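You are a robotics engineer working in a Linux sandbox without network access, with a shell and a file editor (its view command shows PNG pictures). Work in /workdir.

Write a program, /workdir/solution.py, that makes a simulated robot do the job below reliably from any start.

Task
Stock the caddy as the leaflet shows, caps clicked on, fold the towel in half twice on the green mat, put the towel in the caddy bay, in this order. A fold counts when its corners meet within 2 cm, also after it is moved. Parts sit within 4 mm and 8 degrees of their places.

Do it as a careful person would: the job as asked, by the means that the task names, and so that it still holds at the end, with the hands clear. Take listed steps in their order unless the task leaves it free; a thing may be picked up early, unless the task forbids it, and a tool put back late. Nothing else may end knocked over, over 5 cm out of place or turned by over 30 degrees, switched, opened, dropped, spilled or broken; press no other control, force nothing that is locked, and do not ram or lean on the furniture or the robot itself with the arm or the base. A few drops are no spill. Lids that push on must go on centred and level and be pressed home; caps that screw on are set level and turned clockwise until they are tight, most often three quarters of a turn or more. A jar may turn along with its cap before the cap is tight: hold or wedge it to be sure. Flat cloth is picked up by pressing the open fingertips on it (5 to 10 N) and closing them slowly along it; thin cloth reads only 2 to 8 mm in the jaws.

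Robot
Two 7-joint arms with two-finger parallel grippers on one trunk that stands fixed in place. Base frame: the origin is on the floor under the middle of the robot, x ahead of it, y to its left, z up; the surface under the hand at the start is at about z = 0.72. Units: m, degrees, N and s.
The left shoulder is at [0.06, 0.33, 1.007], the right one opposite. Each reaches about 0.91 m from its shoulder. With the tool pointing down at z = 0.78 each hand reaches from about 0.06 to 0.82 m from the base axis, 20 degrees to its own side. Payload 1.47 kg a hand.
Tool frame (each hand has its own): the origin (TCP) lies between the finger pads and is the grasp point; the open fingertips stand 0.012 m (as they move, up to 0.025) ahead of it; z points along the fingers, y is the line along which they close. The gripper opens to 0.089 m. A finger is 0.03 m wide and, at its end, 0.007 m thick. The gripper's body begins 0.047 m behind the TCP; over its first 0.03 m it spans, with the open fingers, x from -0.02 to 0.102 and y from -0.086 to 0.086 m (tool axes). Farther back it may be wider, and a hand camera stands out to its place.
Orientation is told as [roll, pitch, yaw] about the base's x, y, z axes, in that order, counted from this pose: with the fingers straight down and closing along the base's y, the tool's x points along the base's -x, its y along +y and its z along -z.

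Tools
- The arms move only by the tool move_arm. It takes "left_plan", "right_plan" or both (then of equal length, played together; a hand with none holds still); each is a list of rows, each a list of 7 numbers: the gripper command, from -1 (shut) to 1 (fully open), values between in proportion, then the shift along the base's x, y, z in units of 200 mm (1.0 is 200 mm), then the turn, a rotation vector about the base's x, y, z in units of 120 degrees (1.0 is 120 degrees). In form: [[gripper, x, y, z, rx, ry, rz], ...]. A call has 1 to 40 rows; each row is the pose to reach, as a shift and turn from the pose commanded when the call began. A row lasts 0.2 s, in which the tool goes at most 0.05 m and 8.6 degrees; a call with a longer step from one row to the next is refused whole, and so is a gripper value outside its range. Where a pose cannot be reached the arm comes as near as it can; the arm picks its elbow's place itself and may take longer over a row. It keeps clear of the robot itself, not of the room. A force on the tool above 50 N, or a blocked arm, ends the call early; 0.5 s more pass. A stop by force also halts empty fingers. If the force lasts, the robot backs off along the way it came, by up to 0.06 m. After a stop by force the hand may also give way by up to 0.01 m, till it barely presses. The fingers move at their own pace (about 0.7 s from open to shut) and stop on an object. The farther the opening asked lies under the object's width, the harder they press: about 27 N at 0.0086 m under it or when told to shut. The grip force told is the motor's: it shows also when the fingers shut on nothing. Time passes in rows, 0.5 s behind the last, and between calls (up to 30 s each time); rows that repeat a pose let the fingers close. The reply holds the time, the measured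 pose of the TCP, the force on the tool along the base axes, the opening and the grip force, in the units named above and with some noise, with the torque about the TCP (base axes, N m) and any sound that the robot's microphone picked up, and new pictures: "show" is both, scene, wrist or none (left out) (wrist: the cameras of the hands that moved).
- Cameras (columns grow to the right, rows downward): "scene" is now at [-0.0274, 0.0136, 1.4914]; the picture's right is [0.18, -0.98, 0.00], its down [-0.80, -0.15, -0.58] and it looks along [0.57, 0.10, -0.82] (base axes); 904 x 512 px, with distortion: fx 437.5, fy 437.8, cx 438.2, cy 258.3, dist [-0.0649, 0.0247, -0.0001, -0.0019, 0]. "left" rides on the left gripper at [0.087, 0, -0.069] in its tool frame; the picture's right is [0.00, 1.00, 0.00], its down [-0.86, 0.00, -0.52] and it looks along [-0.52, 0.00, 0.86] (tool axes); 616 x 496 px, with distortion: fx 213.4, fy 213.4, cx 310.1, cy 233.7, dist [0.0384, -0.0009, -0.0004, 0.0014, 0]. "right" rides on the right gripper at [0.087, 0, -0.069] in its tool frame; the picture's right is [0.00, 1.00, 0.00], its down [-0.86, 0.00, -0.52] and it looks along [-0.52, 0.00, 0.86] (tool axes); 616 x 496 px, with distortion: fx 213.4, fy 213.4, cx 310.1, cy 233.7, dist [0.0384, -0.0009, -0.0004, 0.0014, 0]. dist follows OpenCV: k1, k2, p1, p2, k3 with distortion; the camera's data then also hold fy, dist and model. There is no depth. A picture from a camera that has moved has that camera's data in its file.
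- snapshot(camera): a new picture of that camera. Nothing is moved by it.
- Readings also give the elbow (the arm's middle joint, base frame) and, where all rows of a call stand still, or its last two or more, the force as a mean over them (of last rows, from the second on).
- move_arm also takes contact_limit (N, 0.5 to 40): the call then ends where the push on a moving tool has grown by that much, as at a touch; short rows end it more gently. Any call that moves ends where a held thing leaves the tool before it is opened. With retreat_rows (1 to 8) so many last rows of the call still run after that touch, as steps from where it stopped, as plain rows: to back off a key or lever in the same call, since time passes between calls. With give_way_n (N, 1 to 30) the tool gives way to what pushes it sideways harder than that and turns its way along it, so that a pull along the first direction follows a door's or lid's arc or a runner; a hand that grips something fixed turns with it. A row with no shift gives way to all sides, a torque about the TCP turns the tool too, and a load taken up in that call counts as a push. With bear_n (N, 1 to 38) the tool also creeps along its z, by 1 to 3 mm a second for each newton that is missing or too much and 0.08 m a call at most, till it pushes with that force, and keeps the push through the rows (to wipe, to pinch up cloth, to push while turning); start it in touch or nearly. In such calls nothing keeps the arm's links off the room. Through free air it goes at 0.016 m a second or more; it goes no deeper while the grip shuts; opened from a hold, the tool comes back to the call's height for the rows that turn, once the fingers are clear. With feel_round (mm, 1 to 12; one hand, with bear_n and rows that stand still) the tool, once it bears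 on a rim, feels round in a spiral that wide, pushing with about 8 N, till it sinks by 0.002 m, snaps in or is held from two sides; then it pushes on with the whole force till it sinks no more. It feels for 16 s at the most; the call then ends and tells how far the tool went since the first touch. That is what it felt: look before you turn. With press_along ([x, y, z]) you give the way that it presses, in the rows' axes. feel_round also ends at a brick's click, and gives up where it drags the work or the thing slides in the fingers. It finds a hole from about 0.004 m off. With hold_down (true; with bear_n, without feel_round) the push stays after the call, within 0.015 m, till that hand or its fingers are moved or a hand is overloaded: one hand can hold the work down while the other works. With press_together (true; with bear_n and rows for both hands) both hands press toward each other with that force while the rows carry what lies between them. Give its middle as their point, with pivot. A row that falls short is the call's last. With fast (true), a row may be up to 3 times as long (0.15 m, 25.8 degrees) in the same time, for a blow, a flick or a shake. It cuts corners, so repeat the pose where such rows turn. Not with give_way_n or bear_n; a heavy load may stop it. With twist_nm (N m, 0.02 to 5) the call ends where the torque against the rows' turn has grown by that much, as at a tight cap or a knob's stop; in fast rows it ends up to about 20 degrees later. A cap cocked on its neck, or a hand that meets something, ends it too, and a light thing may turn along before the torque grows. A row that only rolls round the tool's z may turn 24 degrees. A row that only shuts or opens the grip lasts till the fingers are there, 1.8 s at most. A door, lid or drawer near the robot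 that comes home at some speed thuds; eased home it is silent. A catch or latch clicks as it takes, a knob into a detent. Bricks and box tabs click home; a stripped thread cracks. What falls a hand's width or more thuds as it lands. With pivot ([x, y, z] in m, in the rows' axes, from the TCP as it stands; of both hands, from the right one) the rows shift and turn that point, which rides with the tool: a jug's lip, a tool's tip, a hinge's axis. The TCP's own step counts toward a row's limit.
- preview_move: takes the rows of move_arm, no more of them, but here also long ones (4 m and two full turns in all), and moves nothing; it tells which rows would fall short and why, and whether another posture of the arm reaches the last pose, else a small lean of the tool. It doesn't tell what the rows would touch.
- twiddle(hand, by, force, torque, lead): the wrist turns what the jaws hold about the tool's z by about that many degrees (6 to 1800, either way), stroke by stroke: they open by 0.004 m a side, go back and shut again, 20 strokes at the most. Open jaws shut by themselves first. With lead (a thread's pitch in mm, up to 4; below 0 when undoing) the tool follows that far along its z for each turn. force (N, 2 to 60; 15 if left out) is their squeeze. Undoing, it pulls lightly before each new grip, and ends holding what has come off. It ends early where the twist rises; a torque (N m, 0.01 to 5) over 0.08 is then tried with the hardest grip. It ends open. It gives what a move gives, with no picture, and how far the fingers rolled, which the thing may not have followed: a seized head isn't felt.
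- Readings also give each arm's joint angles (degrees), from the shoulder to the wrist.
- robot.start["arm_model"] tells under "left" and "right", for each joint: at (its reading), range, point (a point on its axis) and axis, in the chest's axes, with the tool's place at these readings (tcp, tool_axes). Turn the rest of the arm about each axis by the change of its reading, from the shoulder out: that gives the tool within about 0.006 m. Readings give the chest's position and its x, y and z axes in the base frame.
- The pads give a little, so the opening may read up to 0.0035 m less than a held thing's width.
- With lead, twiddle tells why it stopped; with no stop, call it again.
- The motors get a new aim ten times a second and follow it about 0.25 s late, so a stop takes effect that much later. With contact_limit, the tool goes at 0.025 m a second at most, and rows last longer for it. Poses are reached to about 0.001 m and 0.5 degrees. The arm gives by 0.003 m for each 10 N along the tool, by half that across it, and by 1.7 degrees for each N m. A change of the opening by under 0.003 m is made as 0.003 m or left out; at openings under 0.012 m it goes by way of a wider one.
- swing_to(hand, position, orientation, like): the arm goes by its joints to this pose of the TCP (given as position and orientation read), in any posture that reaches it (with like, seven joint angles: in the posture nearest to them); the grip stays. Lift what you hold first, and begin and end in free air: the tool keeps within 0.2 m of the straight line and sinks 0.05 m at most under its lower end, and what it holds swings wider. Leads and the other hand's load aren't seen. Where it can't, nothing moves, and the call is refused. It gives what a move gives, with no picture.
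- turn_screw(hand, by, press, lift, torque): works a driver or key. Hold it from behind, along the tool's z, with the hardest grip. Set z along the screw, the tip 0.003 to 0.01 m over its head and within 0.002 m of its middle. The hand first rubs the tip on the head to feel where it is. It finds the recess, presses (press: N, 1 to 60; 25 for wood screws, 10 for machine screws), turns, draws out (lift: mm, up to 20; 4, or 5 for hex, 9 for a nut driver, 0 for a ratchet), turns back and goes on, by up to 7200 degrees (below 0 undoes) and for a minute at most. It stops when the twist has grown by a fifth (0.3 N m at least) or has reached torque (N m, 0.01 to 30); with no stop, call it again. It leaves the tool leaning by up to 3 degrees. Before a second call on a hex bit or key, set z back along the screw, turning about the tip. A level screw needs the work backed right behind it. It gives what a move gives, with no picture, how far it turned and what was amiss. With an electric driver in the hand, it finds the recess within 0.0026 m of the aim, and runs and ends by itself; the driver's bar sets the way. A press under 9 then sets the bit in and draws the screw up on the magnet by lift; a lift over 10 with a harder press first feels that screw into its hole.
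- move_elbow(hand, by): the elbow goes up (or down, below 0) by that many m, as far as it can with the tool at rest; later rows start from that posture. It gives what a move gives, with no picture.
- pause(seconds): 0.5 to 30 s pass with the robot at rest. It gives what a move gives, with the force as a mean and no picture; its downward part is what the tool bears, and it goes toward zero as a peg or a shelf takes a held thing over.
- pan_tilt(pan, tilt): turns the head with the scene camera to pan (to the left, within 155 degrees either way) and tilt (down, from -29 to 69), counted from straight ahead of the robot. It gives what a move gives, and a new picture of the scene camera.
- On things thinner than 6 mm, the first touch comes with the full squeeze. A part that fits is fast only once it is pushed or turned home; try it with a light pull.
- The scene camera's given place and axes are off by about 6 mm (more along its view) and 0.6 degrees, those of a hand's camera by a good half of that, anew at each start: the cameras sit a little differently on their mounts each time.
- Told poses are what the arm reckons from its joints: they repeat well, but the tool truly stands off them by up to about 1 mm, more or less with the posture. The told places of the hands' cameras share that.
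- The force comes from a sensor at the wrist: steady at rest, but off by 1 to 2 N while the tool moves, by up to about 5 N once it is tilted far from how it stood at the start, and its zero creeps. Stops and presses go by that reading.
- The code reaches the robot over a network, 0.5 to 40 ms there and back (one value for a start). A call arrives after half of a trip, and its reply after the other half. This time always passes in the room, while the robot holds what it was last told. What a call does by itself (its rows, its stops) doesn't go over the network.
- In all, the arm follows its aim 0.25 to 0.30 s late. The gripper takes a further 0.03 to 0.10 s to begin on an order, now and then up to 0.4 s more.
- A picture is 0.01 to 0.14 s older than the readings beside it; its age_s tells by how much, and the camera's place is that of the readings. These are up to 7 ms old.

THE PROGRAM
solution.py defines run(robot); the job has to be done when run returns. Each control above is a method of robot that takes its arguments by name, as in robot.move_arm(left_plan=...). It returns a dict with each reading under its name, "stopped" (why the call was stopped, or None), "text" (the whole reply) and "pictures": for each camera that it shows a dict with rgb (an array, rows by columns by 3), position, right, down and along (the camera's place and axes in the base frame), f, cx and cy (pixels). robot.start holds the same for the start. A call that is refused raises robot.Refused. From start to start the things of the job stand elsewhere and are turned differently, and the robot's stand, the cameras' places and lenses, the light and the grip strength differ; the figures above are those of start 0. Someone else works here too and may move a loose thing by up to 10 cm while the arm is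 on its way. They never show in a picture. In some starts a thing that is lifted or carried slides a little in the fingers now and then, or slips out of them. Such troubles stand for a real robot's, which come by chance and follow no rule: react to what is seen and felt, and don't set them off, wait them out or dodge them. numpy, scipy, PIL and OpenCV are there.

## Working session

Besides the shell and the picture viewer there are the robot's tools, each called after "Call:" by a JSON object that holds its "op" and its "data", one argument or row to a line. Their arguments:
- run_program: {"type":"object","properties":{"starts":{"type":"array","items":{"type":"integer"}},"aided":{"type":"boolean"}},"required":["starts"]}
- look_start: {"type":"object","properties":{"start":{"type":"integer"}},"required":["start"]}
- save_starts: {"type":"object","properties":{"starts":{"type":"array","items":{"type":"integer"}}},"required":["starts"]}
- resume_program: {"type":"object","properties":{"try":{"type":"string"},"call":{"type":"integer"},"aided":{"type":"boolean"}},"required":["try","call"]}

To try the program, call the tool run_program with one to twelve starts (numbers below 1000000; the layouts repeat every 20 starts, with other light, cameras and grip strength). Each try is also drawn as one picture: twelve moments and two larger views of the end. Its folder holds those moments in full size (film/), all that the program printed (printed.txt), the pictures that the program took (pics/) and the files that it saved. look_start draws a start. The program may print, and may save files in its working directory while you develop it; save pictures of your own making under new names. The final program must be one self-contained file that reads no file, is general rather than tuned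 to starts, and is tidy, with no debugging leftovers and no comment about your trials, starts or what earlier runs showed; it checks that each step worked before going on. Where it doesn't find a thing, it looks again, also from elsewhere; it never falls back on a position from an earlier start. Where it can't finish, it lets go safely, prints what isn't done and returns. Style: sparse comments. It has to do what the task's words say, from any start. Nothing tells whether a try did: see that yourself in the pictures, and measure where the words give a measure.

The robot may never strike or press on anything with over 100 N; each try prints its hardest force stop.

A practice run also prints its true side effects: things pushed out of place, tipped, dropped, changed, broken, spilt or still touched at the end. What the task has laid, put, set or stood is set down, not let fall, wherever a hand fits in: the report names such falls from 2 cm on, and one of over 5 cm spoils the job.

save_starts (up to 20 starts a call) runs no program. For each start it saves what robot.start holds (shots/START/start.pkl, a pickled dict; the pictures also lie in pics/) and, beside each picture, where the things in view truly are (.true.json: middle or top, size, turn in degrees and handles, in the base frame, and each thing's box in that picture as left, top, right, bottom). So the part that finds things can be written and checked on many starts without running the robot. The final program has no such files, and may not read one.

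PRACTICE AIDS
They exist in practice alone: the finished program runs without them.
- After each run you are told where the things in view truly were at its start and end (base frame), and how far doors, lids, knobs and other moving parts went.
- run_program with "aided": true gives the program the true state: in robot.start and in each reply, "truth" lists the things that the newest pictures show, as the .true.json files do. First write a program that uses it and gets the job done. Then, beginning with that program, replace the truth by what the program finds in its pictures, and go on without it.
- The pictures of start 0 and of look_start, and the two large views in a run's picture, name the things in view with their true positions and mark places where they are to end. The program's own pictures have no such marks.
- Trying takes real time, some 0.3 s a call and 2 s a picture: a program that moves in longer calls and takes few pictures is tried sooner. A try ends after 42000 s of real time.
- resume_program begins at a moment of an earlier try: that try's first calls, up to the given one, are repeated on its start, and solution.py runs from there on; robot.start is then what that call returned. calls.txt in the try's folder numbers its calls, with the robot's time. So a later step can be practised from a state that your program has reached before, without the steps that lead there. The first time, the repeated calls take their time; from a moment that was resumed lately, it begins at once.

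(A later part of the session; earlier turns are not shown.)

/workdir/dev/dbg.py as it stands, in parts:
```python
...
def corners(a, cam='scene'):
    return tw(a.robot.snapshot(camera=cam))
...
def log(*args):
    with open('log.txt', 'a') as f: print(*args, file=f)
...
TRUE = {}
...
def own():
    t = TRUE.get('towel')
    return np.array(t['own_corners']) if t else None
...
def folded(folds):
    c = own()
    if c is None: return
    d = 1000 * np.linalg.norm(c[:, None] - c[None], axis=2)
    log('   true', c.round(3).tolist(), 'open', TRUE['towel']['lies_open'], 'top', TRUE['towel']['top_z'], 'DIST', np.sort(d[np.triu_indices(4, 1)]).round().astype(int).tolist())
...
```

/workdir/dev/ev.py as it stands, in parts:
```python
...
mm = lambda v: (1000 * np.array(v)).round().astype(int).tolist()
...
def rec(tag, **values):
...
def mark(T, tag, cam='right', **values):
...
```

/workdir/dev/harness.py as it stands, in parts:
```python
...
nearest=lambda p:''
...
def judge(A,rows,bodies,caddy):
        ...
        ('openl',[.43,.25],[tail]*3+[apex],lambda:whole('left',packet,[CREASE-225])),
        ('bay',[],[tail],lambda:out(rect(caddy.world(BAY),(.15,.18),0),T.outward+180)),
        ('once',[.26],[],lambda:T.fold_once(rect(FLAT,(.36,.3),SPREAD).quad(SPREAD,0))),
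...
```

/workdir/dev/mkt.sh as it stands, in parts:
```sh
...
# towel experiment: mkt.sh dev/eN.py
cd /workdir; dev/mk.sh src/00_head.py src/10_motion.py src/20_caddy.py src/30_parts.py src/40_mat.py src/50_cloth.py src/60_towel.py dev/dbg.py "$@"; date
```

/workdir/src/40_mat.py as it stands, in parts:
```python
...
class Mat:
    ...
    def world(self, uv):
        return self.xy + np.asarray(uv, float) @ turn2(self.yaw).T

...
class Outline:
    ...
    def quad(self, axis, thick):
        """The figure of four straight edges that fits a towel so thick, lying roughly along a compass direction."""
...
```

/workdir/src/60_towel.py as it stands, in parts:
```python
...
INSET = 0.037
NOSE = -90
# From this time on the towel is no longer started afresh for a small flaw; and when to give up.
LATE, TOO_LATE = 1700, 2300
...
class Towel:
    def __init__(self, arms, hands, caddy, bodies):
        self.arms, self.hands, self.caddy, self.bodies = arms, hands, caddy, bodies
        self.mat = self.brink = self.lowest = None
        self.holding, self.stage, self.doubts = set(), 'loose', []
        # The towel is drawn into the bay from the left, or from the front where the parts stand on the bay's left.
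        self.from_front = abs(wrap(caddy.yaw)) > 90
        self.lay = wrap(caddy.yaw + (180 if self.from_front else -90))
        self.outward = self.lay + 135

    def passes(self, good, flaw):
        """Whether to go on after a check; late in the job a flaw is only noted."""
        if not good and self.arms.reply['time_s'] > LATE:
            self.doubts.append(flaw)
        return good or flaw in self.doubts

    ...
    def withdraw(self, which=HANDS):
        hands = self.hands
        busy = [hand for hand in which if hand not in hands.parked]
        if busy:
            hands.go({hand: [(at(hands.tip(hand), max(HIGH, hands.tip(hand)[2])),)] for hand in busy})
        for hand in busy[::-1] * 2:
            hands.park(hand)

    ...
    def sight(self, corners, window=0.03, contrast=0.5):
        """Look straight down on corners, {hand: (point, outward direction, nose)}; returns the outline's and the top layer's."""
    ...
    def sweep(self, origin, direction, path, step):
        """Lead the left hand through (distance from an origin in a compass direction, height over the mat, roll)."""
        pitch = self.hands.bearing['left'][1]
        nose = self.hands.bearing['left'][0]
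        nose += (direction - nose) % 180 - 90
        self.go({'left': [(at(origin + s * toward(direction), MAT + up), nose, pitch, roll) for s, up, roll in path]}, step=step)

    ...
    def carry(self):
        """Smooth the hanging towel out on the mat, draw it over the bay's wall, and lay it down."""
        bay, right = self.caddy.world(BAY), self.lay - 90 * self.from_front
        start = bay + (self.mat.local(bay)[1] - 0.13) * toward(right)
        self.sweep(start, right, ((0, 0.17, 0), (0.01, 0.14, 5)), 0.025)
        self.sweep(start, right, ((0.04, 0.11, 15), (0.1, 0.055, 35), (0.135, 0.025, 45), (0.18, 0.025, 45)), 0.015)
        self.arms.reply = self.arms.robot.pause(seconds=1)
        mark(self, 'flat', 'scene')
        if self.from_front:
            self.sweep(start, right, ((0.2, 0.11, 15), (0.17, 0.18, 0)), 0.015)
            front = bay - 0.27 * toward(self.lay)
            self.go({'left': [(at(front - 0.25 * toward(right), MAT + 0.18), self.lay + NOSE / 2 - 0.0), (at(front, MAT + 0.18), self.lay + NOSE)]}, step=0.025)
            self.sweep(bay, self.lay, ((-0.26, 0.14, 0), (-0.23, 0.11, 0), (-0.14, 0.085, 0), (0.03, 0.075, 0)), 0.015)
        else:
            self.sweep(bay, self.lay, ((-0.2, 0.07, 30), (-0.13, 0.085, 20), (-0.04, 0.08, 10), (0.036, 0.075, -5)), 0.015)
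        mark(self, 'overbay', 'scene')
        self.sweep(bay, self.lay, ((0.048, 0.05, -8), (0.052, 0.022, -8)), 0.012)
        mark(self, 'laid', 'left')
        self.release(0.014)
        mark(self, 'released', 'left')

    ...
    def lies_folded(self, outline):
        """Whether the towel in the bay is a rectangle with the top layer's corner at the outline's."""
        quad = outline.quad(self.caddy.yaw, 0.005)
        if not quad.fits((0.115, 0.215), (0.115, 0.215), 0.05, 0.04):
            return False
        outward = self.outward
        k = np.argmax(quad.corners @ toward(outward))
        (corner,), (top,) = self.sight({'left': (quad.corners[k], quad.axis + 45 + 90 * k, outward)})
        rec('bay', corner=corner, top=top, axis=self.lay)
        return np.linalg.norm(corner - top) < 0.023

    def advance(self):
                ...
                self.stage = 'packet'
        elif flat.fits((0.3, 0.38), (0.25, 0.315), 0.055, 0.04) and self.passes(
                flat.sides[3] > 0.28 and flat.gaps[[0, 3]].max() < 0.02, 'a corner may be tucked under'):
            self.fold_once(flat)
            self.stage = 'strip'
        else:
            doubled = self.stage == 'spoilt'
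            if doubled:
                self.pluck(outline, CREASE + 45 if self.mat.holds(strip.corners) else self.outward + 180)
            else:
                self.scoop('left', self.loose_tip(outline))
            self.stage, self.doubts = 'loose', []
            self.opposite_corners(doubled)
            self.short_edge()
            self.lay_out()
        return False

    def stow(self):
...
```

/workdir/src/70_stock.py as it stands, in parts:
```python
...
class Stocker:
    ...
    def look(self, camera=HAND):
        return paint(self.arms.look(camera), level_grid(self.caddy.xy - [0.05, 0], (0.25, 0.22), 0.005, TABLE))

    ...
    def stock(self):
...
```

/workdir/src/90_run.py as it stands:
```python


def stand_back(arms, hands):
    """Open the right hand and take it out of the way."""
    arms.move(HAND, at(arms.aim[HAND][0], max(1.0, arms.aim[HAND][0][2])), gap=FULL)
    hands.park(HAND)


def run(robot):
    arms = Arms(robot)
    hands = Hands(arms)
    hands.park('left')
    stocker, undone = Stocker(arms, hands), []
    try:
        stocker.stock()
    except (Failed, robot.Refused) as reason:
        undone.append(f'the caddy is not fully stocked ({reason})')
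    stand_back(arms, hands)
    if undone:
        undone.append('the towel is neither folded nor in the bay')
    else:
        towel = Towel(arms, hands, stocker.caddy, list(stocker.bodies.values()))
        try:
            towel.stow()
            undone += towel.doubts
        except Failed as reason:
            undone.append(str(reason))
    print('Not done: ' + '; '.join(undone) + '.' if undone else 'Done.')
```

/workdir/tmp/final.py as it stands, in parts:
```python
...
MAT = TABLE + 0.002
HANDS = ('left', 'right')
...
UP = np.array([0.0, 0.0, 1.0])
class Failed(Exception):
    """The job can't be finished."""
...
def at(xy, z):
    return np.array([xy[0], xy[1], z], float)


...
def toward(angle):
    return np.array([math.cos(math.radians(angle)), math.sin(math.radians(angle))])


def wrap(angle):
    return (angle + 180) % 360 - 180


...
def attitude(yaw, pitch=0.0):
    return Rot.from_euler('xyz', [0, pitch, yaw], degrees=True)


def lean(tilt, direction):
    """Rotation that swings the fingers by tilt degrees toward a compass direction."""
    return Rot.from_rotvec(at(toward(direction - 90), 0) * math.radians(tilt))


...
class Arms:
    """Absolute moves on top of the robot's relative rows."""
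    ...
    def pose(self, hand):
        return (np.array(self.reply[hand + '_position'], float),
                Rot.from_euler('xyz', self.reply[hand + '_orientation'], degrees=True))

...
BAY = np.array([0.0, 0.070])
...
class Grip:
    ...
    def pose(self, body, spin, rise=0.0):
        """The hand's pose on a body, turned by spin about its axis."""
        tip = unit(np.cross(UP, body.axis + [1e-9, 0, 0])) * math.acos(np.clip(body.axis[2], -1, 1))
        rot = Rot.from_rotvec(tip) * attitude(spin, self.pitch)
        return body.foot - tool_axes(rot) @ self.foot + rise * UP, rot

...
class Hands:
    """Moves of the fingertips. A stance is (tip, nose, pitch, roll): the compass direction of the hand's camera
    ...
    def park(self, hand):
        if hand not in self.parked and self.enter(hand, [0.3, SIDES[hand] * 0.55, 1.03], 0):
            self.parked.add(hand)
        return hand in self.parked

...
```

```bash
cd /workdir/dev; cat > t72.py <<'E'
import sys; sys.argv=['x',"STEPS='none'",'9']
exec(open('/workdir/dev/harness.py').read())
bay=caddy.world(BAY); print(bay,[(b.name,b.foot.round(3),round(b.top,3)) for b in bodies])
res=[]
for s_ in (.02,.035,.05):
  for nose in (-90,90):
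    for pitch in (-10,0,8,16,24):
      for roll in (-40,-30,-20,-10,0,10,20,30,40):
        tip=at(bay+[s_,-0.008],MAT+.022)
        pos,rot=H.pose('left',tip,nose,pitch,roll); r0=lean(roll,nose+90)*attitude(nose+180,pitch)
        e=math.degrees((rot*r0.inv()).magnitude())
        w=judge(A,[{'left':(pos,rot,0.014),'right':(np.array([.3,-.7,1.1]),attitude(180),.08)}],bodies,caddy)
        ax=rot.apply(UP)
        res.append((s_,nose,pitch,roll,round(e),round(w['part']*1000),round(w['caddy']*1000),w['ik'],round(w['j7']),np.degrees(np.arcsin(ax[:2])).round()))
for r in res:
    if r[5]>0 and r[6]>5 and r[7]==0: print(r)
E
python3 t72.py | cut -c1-420 | head -70
```

```text
[ 0.62855704 -0.23895736] [('pot', array([ 0.564, -0.027,  0.725]), np.float64(0.807)), ('can', array([ 0.561, -0.097,  0.725]), np.float64(0.886)), ('lid', array([ 0.564, -0.027,  0.796]), np.float64(0.812)), ('red cap', array([ 0.561, -0.097,  0.865]), np.float64(0.892)), ('green bottle', array([ 0.636, -0.03 ,  0.725]), np.float64(0.829)), ('blue bottle', array([ 0.633, -0.1  ,  0.725]), np.float64(0.829)), ('gree
(0.02, -90, -10, 10, 29, 8, 51, 0, 57, array([-28.,  12.]))
(0.02, -90, -10, 20, 23, 20, 47, 0, 57, array([-33.,   9.]))
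(0.02, -90, -10, 30, 18, 34, 39, 0, 57, array([-39.,   5.]))
(0.02, -90, -10, 40, 13, 50, 31, 0, 57, array([-45.,   2.]))
(0.02, -90, 0, 20, 15, 10, 50, 0, 57, array([-29.,  12.]))
(0.02, -90, 0, 30, 9, 24, 44, 0, 57, array([-35.,   8.]))
(0.02, -90, 0, 40, 4, 41, 35, 0, 57, array([-42.,   4.]))
(0.02, -90, 8, 20, 9, 2, 54, 0, 57, array([-25.,  15.]))
(0.02, -90, 8, 30, 3, 15, 48, 0, 57, array([-31.,  10.]))
(0.02, -90, 8, 40, 0, 24, 38, 0, 57, array([-40.,   8.]))
(0.02, 90, -10, -30, 1, 6, 41, 0, 153, array([-30.,  11.]))
(0.02, 90, 0, -30, 9, 3, 42, 0, 162, array([-35.,   8.]))
(0.02, 90, 0, -20, 15, 5, 40, 0, 152, array([-29.,  12.]))
(0.02, 90, 8, -30, 16, 3, 40, 0, 167, array([-38.,   6.]))
(0.02, 90, 8, -20, 22, 4, 42, 0, 157, array([-32.,   9.]))
(0.02, 90, 8, -10, 28, 4, 39, 0, 148, array([-27.,  13.]))
(0.02, 90, 16, -20, 28, 4, 44, 0, 161, array([-35.,   7.]))
(0.02, 90, 16, -10, 34, 6, 43, 0, 152, array([-30.,  11.]))
(0.02, 90, 16, 0, 40, 1, 40, 0, 144, array([-26.,  14.]))
(0.02, 90, 24, -20, 35, 5, 40, 0, 164, array([-38.,   6.]))
(0.02, 90, 24, -10, 40, 7, 46, 0, 156, array([-33.,   9.]))
(0.02, 90, 24, 0, 46, 6, 44, 0, 148, array([-29.,  11.]))
(0.035, -90, -10, 20, 26, 6, 57, 0, 57, array([-34.,  11.]))
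(0.035, -90, -10, 30, 20, 19, 50, 0, 57, array([-40.,   7.]))
(0.035, -90, -10, 40, 16, 34, 40, 0, 57, array([-46.,   4.]))
(0.035, -90, 0, 30, 12, 10, 55, 0, 57, array([-36.,  10.]))
(0.035, -90, 0, 40, 7, 26, 45, 0, 57, array([-43.,   6.]))
(0.035, -90, 8, 30, 5, 1, 60, 0, 57, array([-32.,  12.]))
(0.035, -90, 8, 40, 0, 16, 51, 0, 57, array([-40.,   8.]))
(0.035, 90, -10, -40, 0, 8, 34, 0, 168, array([-39.,  10.]))
(0.035, 90, 0, -30, 12, 8, 38, 0, 161, array([-36.,  10.]))
(0.035, 90, 8, -30, 18, 10, 38, 0, 166, array([-39.,   8.]))
(0.035, 90, 8, -20, 24, 4, 37, 0, 157, array([-34.,  11.]))
(0.035, 90, 16, -20, 30, 9, 39, 0, 161, array([-37.,   9.]))
(0.035, 90, 24, -20, 37, 12, 41, 0, 164, array([-39.,   8.]))
(0.035, 90, 24, -10, 42, 6, 41, 0, 156, array([-35.,  10.]))
(0.05, -90, -10, 30, 23, 3, 49, 0, 57, array([-41.,   9.]))
(0.05, -90, -10, 40, 18, 17, 45, 0, 57, array([-47.,   6.]))
(0.05, -90, 0, 40, 9, 10, 50, 0, 57, array([-44.,   8.]))
(0.05, -90, 8, 40, 2, 2, 49, 0, 57, array([-40.,  10.]))
(0.05, 90, 8, -30, 21, 2, 33, 0, 166, array([-40.,  10.]))
(0.05, 90, 24, -20, 39, 3, 36, 0, 163, array([-41.,   9.]))
```

```bash
cd /workdir; python3 - <<'E'
p='src/60_towel.py'; s=open(p).read()
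def rep(a,b,n=1):
    global s
    assert s.count(a)==n,(a,s.count(a)); s=s.replace(a,b)
def between(a,b,new):
    global s
    i=s.index(a); j=s.index(b,i); s=s[:i]+new+s[j:]
between("        # The towel is drawn into the bay from the left","    def passes","""        # The towel is drawn into the bay from the left, or from the far side where the parts stand on the bay's left.
        self.from_afar = abs(wrap(caddy.yaw)) > 90
        self.lay = wrap(caddy.yaw + 90 * self.from_afar) - 90 if not self.from_afar else caddy.yaw % 360 - 360

""")
rep("self.lay = wrap(caddy.yaw + 90 * self.from_afar) - 90 if not self.from_afar else caddy.yaw % 360 - 360","self.lay = caddy.yaw if self.from_afar else caddy.yaw - 90")
rep("NOSE = -90\n","")
between("        bay, right = self.caddy.world(BAY)","        start = bay","        bay, right = self.caddy.world(BAY), self.lay + 90 * self.from_afar\n")
between("        if self.from_front:","        mark(self, 'laid'","""        if self.from_afar:
            self.sweep(start, right, ((0.2, 0.11, 15), (0.17, 0.2, 0), (0.2, 0.37, 0)), 0.02)
            self.sweep(bay, right - 45, ((0, 0.37, 0),), 0.03)
            self.sweep(bay, self.lay, ((-0.06, 0.3, 10), (-0.11, 0.18, 25)), 0.025)
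            path = ((-0.11, 0.135, 30), (-0.07, 0.095, 30), (-0.02, 0.08, 30), (0.03, 0.07, 30), (0.048, 0.045, 30), (0.055, 0.022, 30))
        else:
            path = ((-0.2, 0.07, 30), (-0.13, 0.085, 20), (-0.04, 0.08, 10), (0.036, 0.075, -5), (0.048, 0.05, -8), (0.052, 0.022, -8))
        self.sweep(bay, self.lay, path[:4], 0.015)
        mark(self, 'overbay', 'scene')
        self.sweep(bay, self.lay, path[4:], 0.012)
""")
between("        outward = self.outward\n","        rec('bay'","""        k = np.argmax(quad.corners @ toward(self.lay + 135))
        hand = 'left' if quad.corners[k, 1] > -0.05 else 'right'
        self.withdraw([other for other in HANDS if other != hand])
        (corner,), (top,) = self.sight({hand: (quad.corners[k], quad.axis + 45 + 90 * k, wrap(self.lay + 135))})
""")
rep("else self.outward + 180)","else self.lay - 45)")
open(p,'w').write(s)
E
sed -i 's/T.outward+180/T.lay-45/' dev/harness.py; cd dev; python3 harness.py "STEPS='carry,look,bay'" 0 2 6 9 10 14 17
```

```text
    [-135.   25.    0.]
 0 bay     t 28 table   37 hand  449 arm  500 part  121 caddy   10 j7 136 j4  54 ik   0 j6  65 tiltl  24 tiltr   0 caddy@l[11,-28,1]
 0 look    t  9 table   80 hand  572 arm  523 part   77 caddy   61 j7  70 j4  55 ik   0 j6  41 tiltl   4 tiltr   0
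 0 carry   t 39 table   29 hand  473 arm  523 part   28 caddy   29 j7  73 j4  47 ik   0 j6  82 tiltl  85 tiltr   0 table@l[8, -2, 4] part@l[8,-37,2] caddy@l[8,-37,2]
      ease (0, 0) (0, [7, -37, 7])
    [-135.   25.    0.]
 2 bay     t 28 table   34 hand  325 arm  406 part  122 caddy    9 j7 128 j4  53 ik   0 j6  64 tiltl  28 tiltr   0 caddy@l[11,-31,1]
 2 look    t  9 table   75 hand  469 arm  523 part   82 caddy   62 j7  82 j4  58 ik   0 j6  40 tiltl  18 tiltr   0
 2 carry   t 39 table   29 hand  365 arm  487 part   28 caddy   29 j7  76 j4  61 ik   0 j6  68 tiltl  85 tiltr   0 table@l[6, -2, 4] part@l[8,-40,2] caddy@l[8,-40,2]
      ease (0, 0) (0, [8, -40, 7])
    [-105.   25.    0.]
 6 bay     t 28 table   20 hand  269 arm  395 part  134 caddy    5 j7 120 j4  43 ik   0 j6  72 tiltl  45 tiltr   0 table@l[9, -28, 3] caddy@l[10,-29,1]
 6 look    t  9 table   78 hand  702 arm  523 part   69 caddy   59 j7  43 j4  57 ik   0 j6  40 tiltl   0 tiltr  13
 6 carry   t 39 table   29 hand  360 arm  493 part   41 caddy   32 j7  71 j4  31 ik   0 j6  60 tiltl  85 tiltr   0 table@l[4, -2, 4]
      ease (25, [6, -38, 5]) (23, [6, -38, 7])
    [315.  25.   0.]
 9 bay     t 39 table   34 hand  171 arm  244 part  -10 caddy   26 j7 155 j4  44 ik   2 j6  69 tiltl  41 tiltr   0 part@l[9,-54,1] caddy@l[9,-54,1] ik@l[-22, -38, 47]
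 9 look    t  9 table   80 hand  759 arm  523 part   82 caddy   60 j7  55 j4  77 ik   0 j6  40 tiltl   0 tiltr   0
 9 carry   t 48 table   29 hand  255 arm  430 part   16 caddy    6 j7  76 j4  42 ik   0 j6  69 tiltl  85 tiltr   0 table@l[8, -2, 4] part@l[9,-50,8] caddy@l[1,-50,2]
      ease (23, [12, -49, 32]) (0, [1, -49, 7])
    [-135.   25.    0.]
10 bay     t 28 table   24 hand  403 arm  514 part  120 caddy    3 j7 131 j4  53 ik   0 j6  65 tiltl  36 tiltr   0 table@l[11, -28, 4] caddy@l[12,-29,1]
10 look    t  9 table   66 hand  569 arm  523 part   96 caddy   59 j7  72 j4  55 ik   0 j6  40 tiltl  30 tiltr   0
10 carry   t 39 table   29 hand  484 arm  523 part   28 caddy   29 j7  66 j4  45 ik   0 j6  75 tiltl  85 tiltr   0 table@l[8, -2, 4] part@l[9,-39,2] caddy@l[9,-39,2]
      ease (4, [9, -36, 10]) (4, [9, -38, 7])
    [-105.   25.    0.]
14 bay     t 28 table   20 hand  224 arm  354 part  138 caddy    5 j7 121 j4  44 ik   0 j6  70 tiltl  45 tiltr   0 table@l[10, -34, 3] caddy@l[10,-35,1]
14 look    t  9 table   80 hand  731 arm  523 part   72 caddy   59 j7  43 j4  56 ik   0 j6  40 tiltl   0 tiltr   5
14 carry   t 40 table   28 hand  311 arm  451 part   49 caddy   38 j7  75 j4  30 ik   3 j6  60 tiltl  85 tiltr   0 table@l[7, -43, 4] ik@l[7, -43, 4]
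      ease (28, [7, -44, 5]) (26, [7, -44, 7])
    [-105.   25.    0.]
17 bay     t 28 table   29 hand  203 arm  310 part  130 caddy   16 j7 116 j4  47 ik   0 j6  71 tiltl  38 tiltr   0 table@l[11, -28, 4] caddy@l[11,-30,1]
17 look    t  9 table   80 hand  708 arm  523 part   75 caddy   61 j7  43 j4  70 ik   0 j6  40 tiltl   0 tiltr   0
17 carry   t 39 table   29 hand  278 arm  413 part   38 caddy   31 j7  83 j4  44 ik   0 j6  55 tiltl  85 tiltr   0 table@l[7, -2, 4]
      ease (17, [8, -38, 5]) (16, [8, -38, 7])
```

```bash
cd /workdir; cat > dev/e56.py <<'E'

UNTIL = [850]
_opp = Towel.opposite_corners
def _opposite(self, doubled):
    if self.arms.reply['time_s'] > UNTIL[0]: raise Failed('time')
    return _opp(self, doubled)
Towel.opposite_corners = _opposite
_trail = Towel.trail
def _trail2(self):
    if self.arms.reply['time_s'] > 1080: raise Failed('time')
    return _trail(self)
Towel.trail = _trail2
_rake = Towel.rake
def _rake2(self, tip):
    new = _rake(self, tip)
    log('  RAKE', self.arms.reply['time_s'], mm(new[0] - tip[0]), nearest(new[0]), np.sort(mm(np.linalg.norm(own()[:, :2] - new[0], axis=1))) if own() is not None else '')
    rec('rake', old=tip, new=new)
    return new
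Towel.rake = _rake2
_short = Towel.short_edge
def _short2(self):
    if TRUE.get('again'): raise Failed('reopened')
    return _short(self)
Towel.short_edge = _short2
_adv2 = Towel.advance
def _advance2(self):
    if self.arms.reply['time_s'] > 1200: raise Failed('time')
    done = _adv2(self)
    if done and self.arms.reply['time_s'] < 850:
        self.withdraw(); self.arms.look('scene'); log('DONE', self.arms.reply['time_s']); folded(2); rec('done')
        TRUE['again'] = True; self.stage = 'spoilt'; UNTIL[0] = 1000
        return False
    return done
Towel.advance = _advance2

def run(robot):
    a = Arms(robot); H = Hands(a)
    H.park('left')
    S = Stocker(a, H)
    try:
        S.stock()
    except Failed as e:
        print('FAILED', e); log('FAILED', e)
    except Exception:
        log(traceback.format_exc()); print('CRASH in stock')
    log('STOCKED', a.reply['time_s'])
    stand_back(a, H)
    try:
        Towel(a, H, S.caddy, list(S.bodies.values())).stow()
        log('DONE')
    except Failed as e:
        log('FAILED', e)
    except Exception:
        log(traceback.format_exc()); print('CRASH in towel')
    a.look('scene'); log('END', a.reply['time_s']); folded(2)
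E
sed -n '/^def stand_back/,/^def run/p' src/90_run.py | head -n -1 > tmp/sb.py; cat tmp/sb.py dev/e56.py > tmp/e56.py; cat dev/mks.sh; dev/mks.sh dev/ev.py tmp/e56.py; cat dev/mock4.py; cat dev/mock2.py | head -60
```

```text
#!/bin/bash
cd /workdir; cat src/[0-8]*.py dev/dbg.py dev/common.py "$@" > solution.py; python3 -c "import ast;ast.parse(open('solution.py').read())"; python3 -m pyflakes solution.py 2>/dev/null | grep undefined; wc -l solution.py
2308 solution.py
# crash test of the towel loop in solution.py with the kinematic robot and synthetic outlines
import sys,os,pickle,numpy as np
src=open('/workdir/dev/harness.py').read()
os.makedirs('/workdir/tmp/mock',exist_ok=True); os.chdir('/workdir/tmp/mock'); open('log.txt','w')
exec(compile(open('/workdir/solution.py').read(),'solution.py','exec'))
S=pickle.load(open('/workdir/shots/2/start.pkl','rb')); L=pickle.load(open('/workdir/tmp/layouts.pkl','rb')); k=int(sys.argv[1])
exec(src[src.index('class Robot'):src.index('WHERE={}')])
class R(Robot):
    def snapshot(s,camera): return {'pictures':{camera:S['pictures'][camera]},'truth':[dict(name='towel',own_corners=[[.5,.4,.723],[.5,.41,.724],[.51,.4,.725],[.5,.4,.73]],lies_open=.3,top_z=.74)]}
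r=R(); A=Arms(r); H=Hands(A); caddy=Caddy(*L[k]['caddy'])
for h in HANDS: H.park(h)
T=Towel(A,H,caddy,stocked(caddy)); m=Mat(*L[k]['mat'],0,.46,.40); T.unmoved=lambda o:None
def survey(): T.mat=m
T.survey=survey; FLAT=[0]
def outline():
    A.look('scene'); sc=m.world([-.115,.085])
    if T.stage=='strip': FLAT[0]=0; r.taut=[]; return rect(sc,(.3,.18),CREASE)
    r.taut=[.43,.25]
    if BAYED[0] and T.stage!='loose':
        if T.stage=='spoilt': BAYED[0]=0
        return rect(caddy.world(BAY),(.15,.18 if np.random.rand()<.5 else .1),0)
    if T.stage in ('packet','spoilt'): return rect(sc+.075*toward(CREASE),(.15,.18),CREASE)
    if FLAT[0]: r.taut=[.26]; return rect(m.world([-.165,.045])+.15*toward(SPREAD),(.36,.3),SPREAD)
    return rect(m.xy,(.2,.2),30)
T.outline=outline; BAYED=[0]; UNTIL=3000
def carry(q):
    Towel.carry(T,q); BAYED[0]=1
T.carry=carry
def feel():
    Towel.feel_edge(T); T.brink=.2125
T.feel_edge=feel
yellow0=yellow_map
def yellow_map(view): return yellow0(view)*(np.random.rand()<.3)+(np.random.rand()<.2)
top_corner0=top_corner
def top_corner(view,c,o,k):
    top_corner0(view,c,o,k); return c-np.random.rand()*.012*toward(o)*(np.random.rand()<.8)
opening0=A.opening
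A.opening=lambda h: .004 if opening0(h)<.004 and sys._getframe(1).f_code.co_name=='clamp' and np.random.rand()<.7 else opening0(h)
def towel_in(view,centre,half,cell,z=0):
    if half==0.045: return wedge(centre,LAST)
    if half==0.07:
        o=rect(centre,(.05,.05),0); o.corner=lambda outward,w:centre; return o
    if half==0.04: return rect(m.world([-.165,.045])+.15*toward(SPREAD),(.36,.3),SPREAD)
    if half==0.25: return wedge(m.world([-.225,-.2])+.1*toward(42),42)
    FLAT[0]=1; c=(H.tip('right')[:2]+H.tip('left')[:2])/2+.21*toward(DIAGONAL+90)
    return Outline(np.vstack([wedge(c+s*.04*toward(DIAGONAL),DIAGONAL-90-5*s).points for s in (-1,1)]),.002,np.array([0,0,.77]))
def scoop(hand,tip,skew=0):
    globals()['LAST']=tip[1]; Towel.scoop(T,hand,tip,skew)
T.scoop=scoop; seam=lambda *a: np.random.rand()
try: T.stow()
except Failed as e: print('FAILED',e)
print(r.r['time_s']); print(''.join(l[:120].rstrip()+'\n' for l in open('log.txt') if l.startswith(('STEP','MISS','   M','   BAY','   !!'))))
# runs solution.py's stocking blind with ideal kinematics and ideal sight, to catch crashes
import sys,glob,json,pickle,numpy as np,os
from scipy.spatial.transform import Rotation as Rot
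src=open('/workdir/dev/mock.py').read()
k=int(sys.argv[1]); G={}; exec(compile(open('/workdir/solution.py').read(),'solution.py','exec'),G)
exec(src[src.index('class Robot'):src.index("os.chdir")].replace("        s.pics=","        #").replace("        s.shots=","        #"))
Robot.snapshot=lambda s,camera:{'pictures':{camera:s.start['pictures'][camera]}}
T={}
for f in glob.glob(f'/workdir/shots/{k}/pics/*.true.json'): T.update({t['name']:t for t in json.load(open(f))['things']})
S=G['Stocker']; c=T['cleaning caddy']
G['TRUE'].update({G['NAMES'].get(n,n):dict(t,t=0) for n,t in T.items()})
def survey(s): s.caddy=G['Caddy'](*c['centre'][:2],c['yaw']+90); s.hands.enter('right',[.5,-.2,.98],0)
def find(s): s.bodies.update({G['NAMES'][n]:G['Body'](G['NAMES'][n],G['at'](t['centre'],.72)) for n,t in T.items() if n in G['NAMES'] and G['NAMES'][n] not in s.placed})
def inspect(s,g): s.bodies[g.name]=g; return True
def push(s,l): s.arms.snaps+=1
S.survey,S.find_parts,S.confirm,S.inspect,S.push=survey,find,lambda s,b,r:b,inspect,push
G['paint']=lambda v,w:v
os.chdir('/workdir/tmp'); open('log.txt','w')
G['run'](Robot())
```

```bash
cd /workdir; ls; wc -l src/*.py; cat dev/e56.py; cat dev/mock4.py
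```

```text
__pycache__
dev
old
pics
runs
shots
solution.py
src
start0
tmp
    67 src/00_head.py
   185 src/10_motion.py
   140 src/20_caddy.py
   305 src/30_parts.py
    95 src/35_grips.py
   187 src/40_mat.py
    71 src/50_cloth.py
   588 src/60_towel.py
   440 src/70_stock.py
    28 src/90_run.py
  2106 total

UNTIL = [850]
_opp = Towel.opposite_corners
def _opposite(self, doubled):
    if self.arms.reply['time_s'] > UNTIL[0]: raise Failed('time')
    return _opp(self, doubled)
Towel.opposite_corners = _opposite
_trail = Towel.trail
def _trail2(self):
    if self.arms.reply['time_s'] > 1080: raise Failed('time')
    return _trail(self)
Towel.trail = _trail2
_rake = Towel.rake
def _rake2(self, tip):
    new = _rake(self, tip)
    log('  RAKE', self.arms.reply['time_s'], mm(new[0] - tip[0]), nearest(new[0]), np.sort(mm(np.linalg.norm(own()[:, :2] - new[0], axis=1))) if own() is not None else '')
    rec('rake', old=tip, new=new)
    return new
Towel.rake = _rake2
_short = Towel.short_edge
def _short2(self):
    if TRUE.get('again'): raise Failed('reopened')
    return _short(self)
Towel.short_edge = _short2
_adv2 = Towel.advance
def _advance2(self):
    if self.arms.reply['time_s'] > 1200: raise Failed('time')
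    done = _adv2(self)
    if done and self.arms.reply['time_s'] < 850:
        self.withdraw(); self.arms.look('scene'); log('DONE', self.arms.reply['time_s']); folded(2); rec('done')
        TRUE['again'] = True; self.stage = 'spoilt'; UNTIL[0] = 1000
        return False
    return done
Towel.advance = _advance2

def run(robot):
    a = Arms(robot); H = Hands(a)
    H.park('left')
    S = Stocker(a, H)
    try:
        S.stock()
    except Failed as e:
        print('FAILED', e); log('FAILED', e)
    except Exception:
        log(traceback.format_exc()); print('CRASH in stock')
    log('STOCKED', a.reply['time_s'])
    stand_back(a, H)
    try:
        Towel(a, H, S.caddy, list(S.bodies.values())).stow()
        log('DONE')
    except Failed as e:
        log('FAILED', e)
    except Exception:
        log(traceback.format_exc()); print('CRASH in towel')
    a.look('scene'); log('END', a.reply['time_s']); folded(2)
# crash test of the towel loop in solution.py with the kinematic robot and synthetic outlines
import sys,os,pickle,numpy as np
src=open('/workdir/dev/harness.py').read()
os.makedirs('/workdir/tmp/mock',exist_ok=True); os.chdir('/workdir/tmp/mock'); open('log.txt','w')
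exec(compile(open('/workdir/solution.py').read(),'solution.py','exec'))
S=pickle.load(open('/workdir/shots/2/start.pkl','rb')); L=pickle.load(open('/workdir/tmp/layouts.pkl','rb')); k=int(sys.argv[1])
exec(src[src.index('class Robot'):src.index('WHERE={}')])
class R(Robot):
    def snapshot(s,camera): return {'pictures':{camera:S['pictures'][camera]},'truth':[dict(name='towel',own_corners=[[.5,.4,.723],[.5,.41,.724],[.51,.4,.725],[.5,.4,.73]],lies_open=.3,top_z=.74)]}
r=R(); A=Arms(r); H=Hands(A); caddy=Caddy(*L[k]['caddy'])
for h in HANDS: H.park(h)
T=Towel(A,H,caddy,stocked(caddy)); m=Mat(*L[k]['mat'],0,.46,.40); T.unmoved=lambda o:None
def survey(): T.mat=m
T.survey=survey; FLAT=[0]
def outline():
    A.look('scene'); sc=m.world([-.115,.085])
    if T.stage=='strip': FLAT[0]=0; r.taut=[]; return rect(sc,(.3,.18),CREASE)
    r.taut=[.43,.25]
    if BAYED[0] and T.stage!='loose':
        if T.stage=='spoilt': BAYED[0]=0
        return rect(caddy.world(BAY),(.15,.18 if np.random.rand()<.5 else .1),0)
    if T.stage in ('packet','spoilt'): return rect(sc+.075*toward(CREASE),(.15,.18),CREASE)
    if FLAT[0]: r.taut=[.26]; return rect(m.world([-.165,.045])+.15*toward(SPREAD),(.36,.3),SPREAD)
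    return rect(m.xy,(.2,.2),30)
T.outline=outline; BAYED=[0]; UNTIL=3000
def carry(q):
    Towel.carry(T,q); BAYED[0]=1
T.carry=carry
def feel():
    Towel.feel_edge(T); T.brink=.2125
T.feel_edge=feel
yellow0=yellow_map
def yellow_map(view): return yellow0(view)*(np.random.rand()<.3)+(np.random.rand()<.2)
top_corner0=top_corner
def top_corner(view,c,o,k):
    top_corner0(view,c,o,k); return c-np.random.rand()*.012*toward(o)*(np.random.rand()<.8)
opening0=A.opening
A.opening=lambda h: .004 if opening0(h)<.004 and sys._getframe(1).f_code.co_name=='clamp' and np.random.rand()<.7 else opening0(h)
def towel_in(view,centre,half,cell,z=0):
    if half==0.045: return wedge(centre,LAST)
    if half==0.07:
        o=rect(centre,(.05,.05),0); o.corner=lambda outward,w:centre; return o
    if half==0.04: return rect(m.world([-.165,.045])+.15*toward(SPREAD),(.36,.3),SPREAD)
    if half==0.25: return wedge(m.world([-.225,-.2])+.1*toward(42),42)
    FLAT[0]=1; c=(H.tip('right')[:2]+H.tip('left')[:2])/2+.21*toward(DIAGONAL+90)
    return Outline(np.vstack([wedge(c+s*.04*toward(DIAGONAL),DIAGONAL-90-5*s).points for s in (-1,1)]),.002,np.array([0,0,.77]))
def scoop(hand,tip,skew=0):
    globals()['LAST']=tip[1]; Towel.scoop(T,hand,tip,skew)
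T.scoop=scoop; seam=lambda *a: np.random.rand()
try: T.stow()
except Failed as e: print('FAILED',e)
print(r.r['time_s']); print(''.join(l[:120].rstrip()+'\n' for l in open('log.txt') if l.startswith(('STEP','MISS','   M','   BAY','   !!'))))
```

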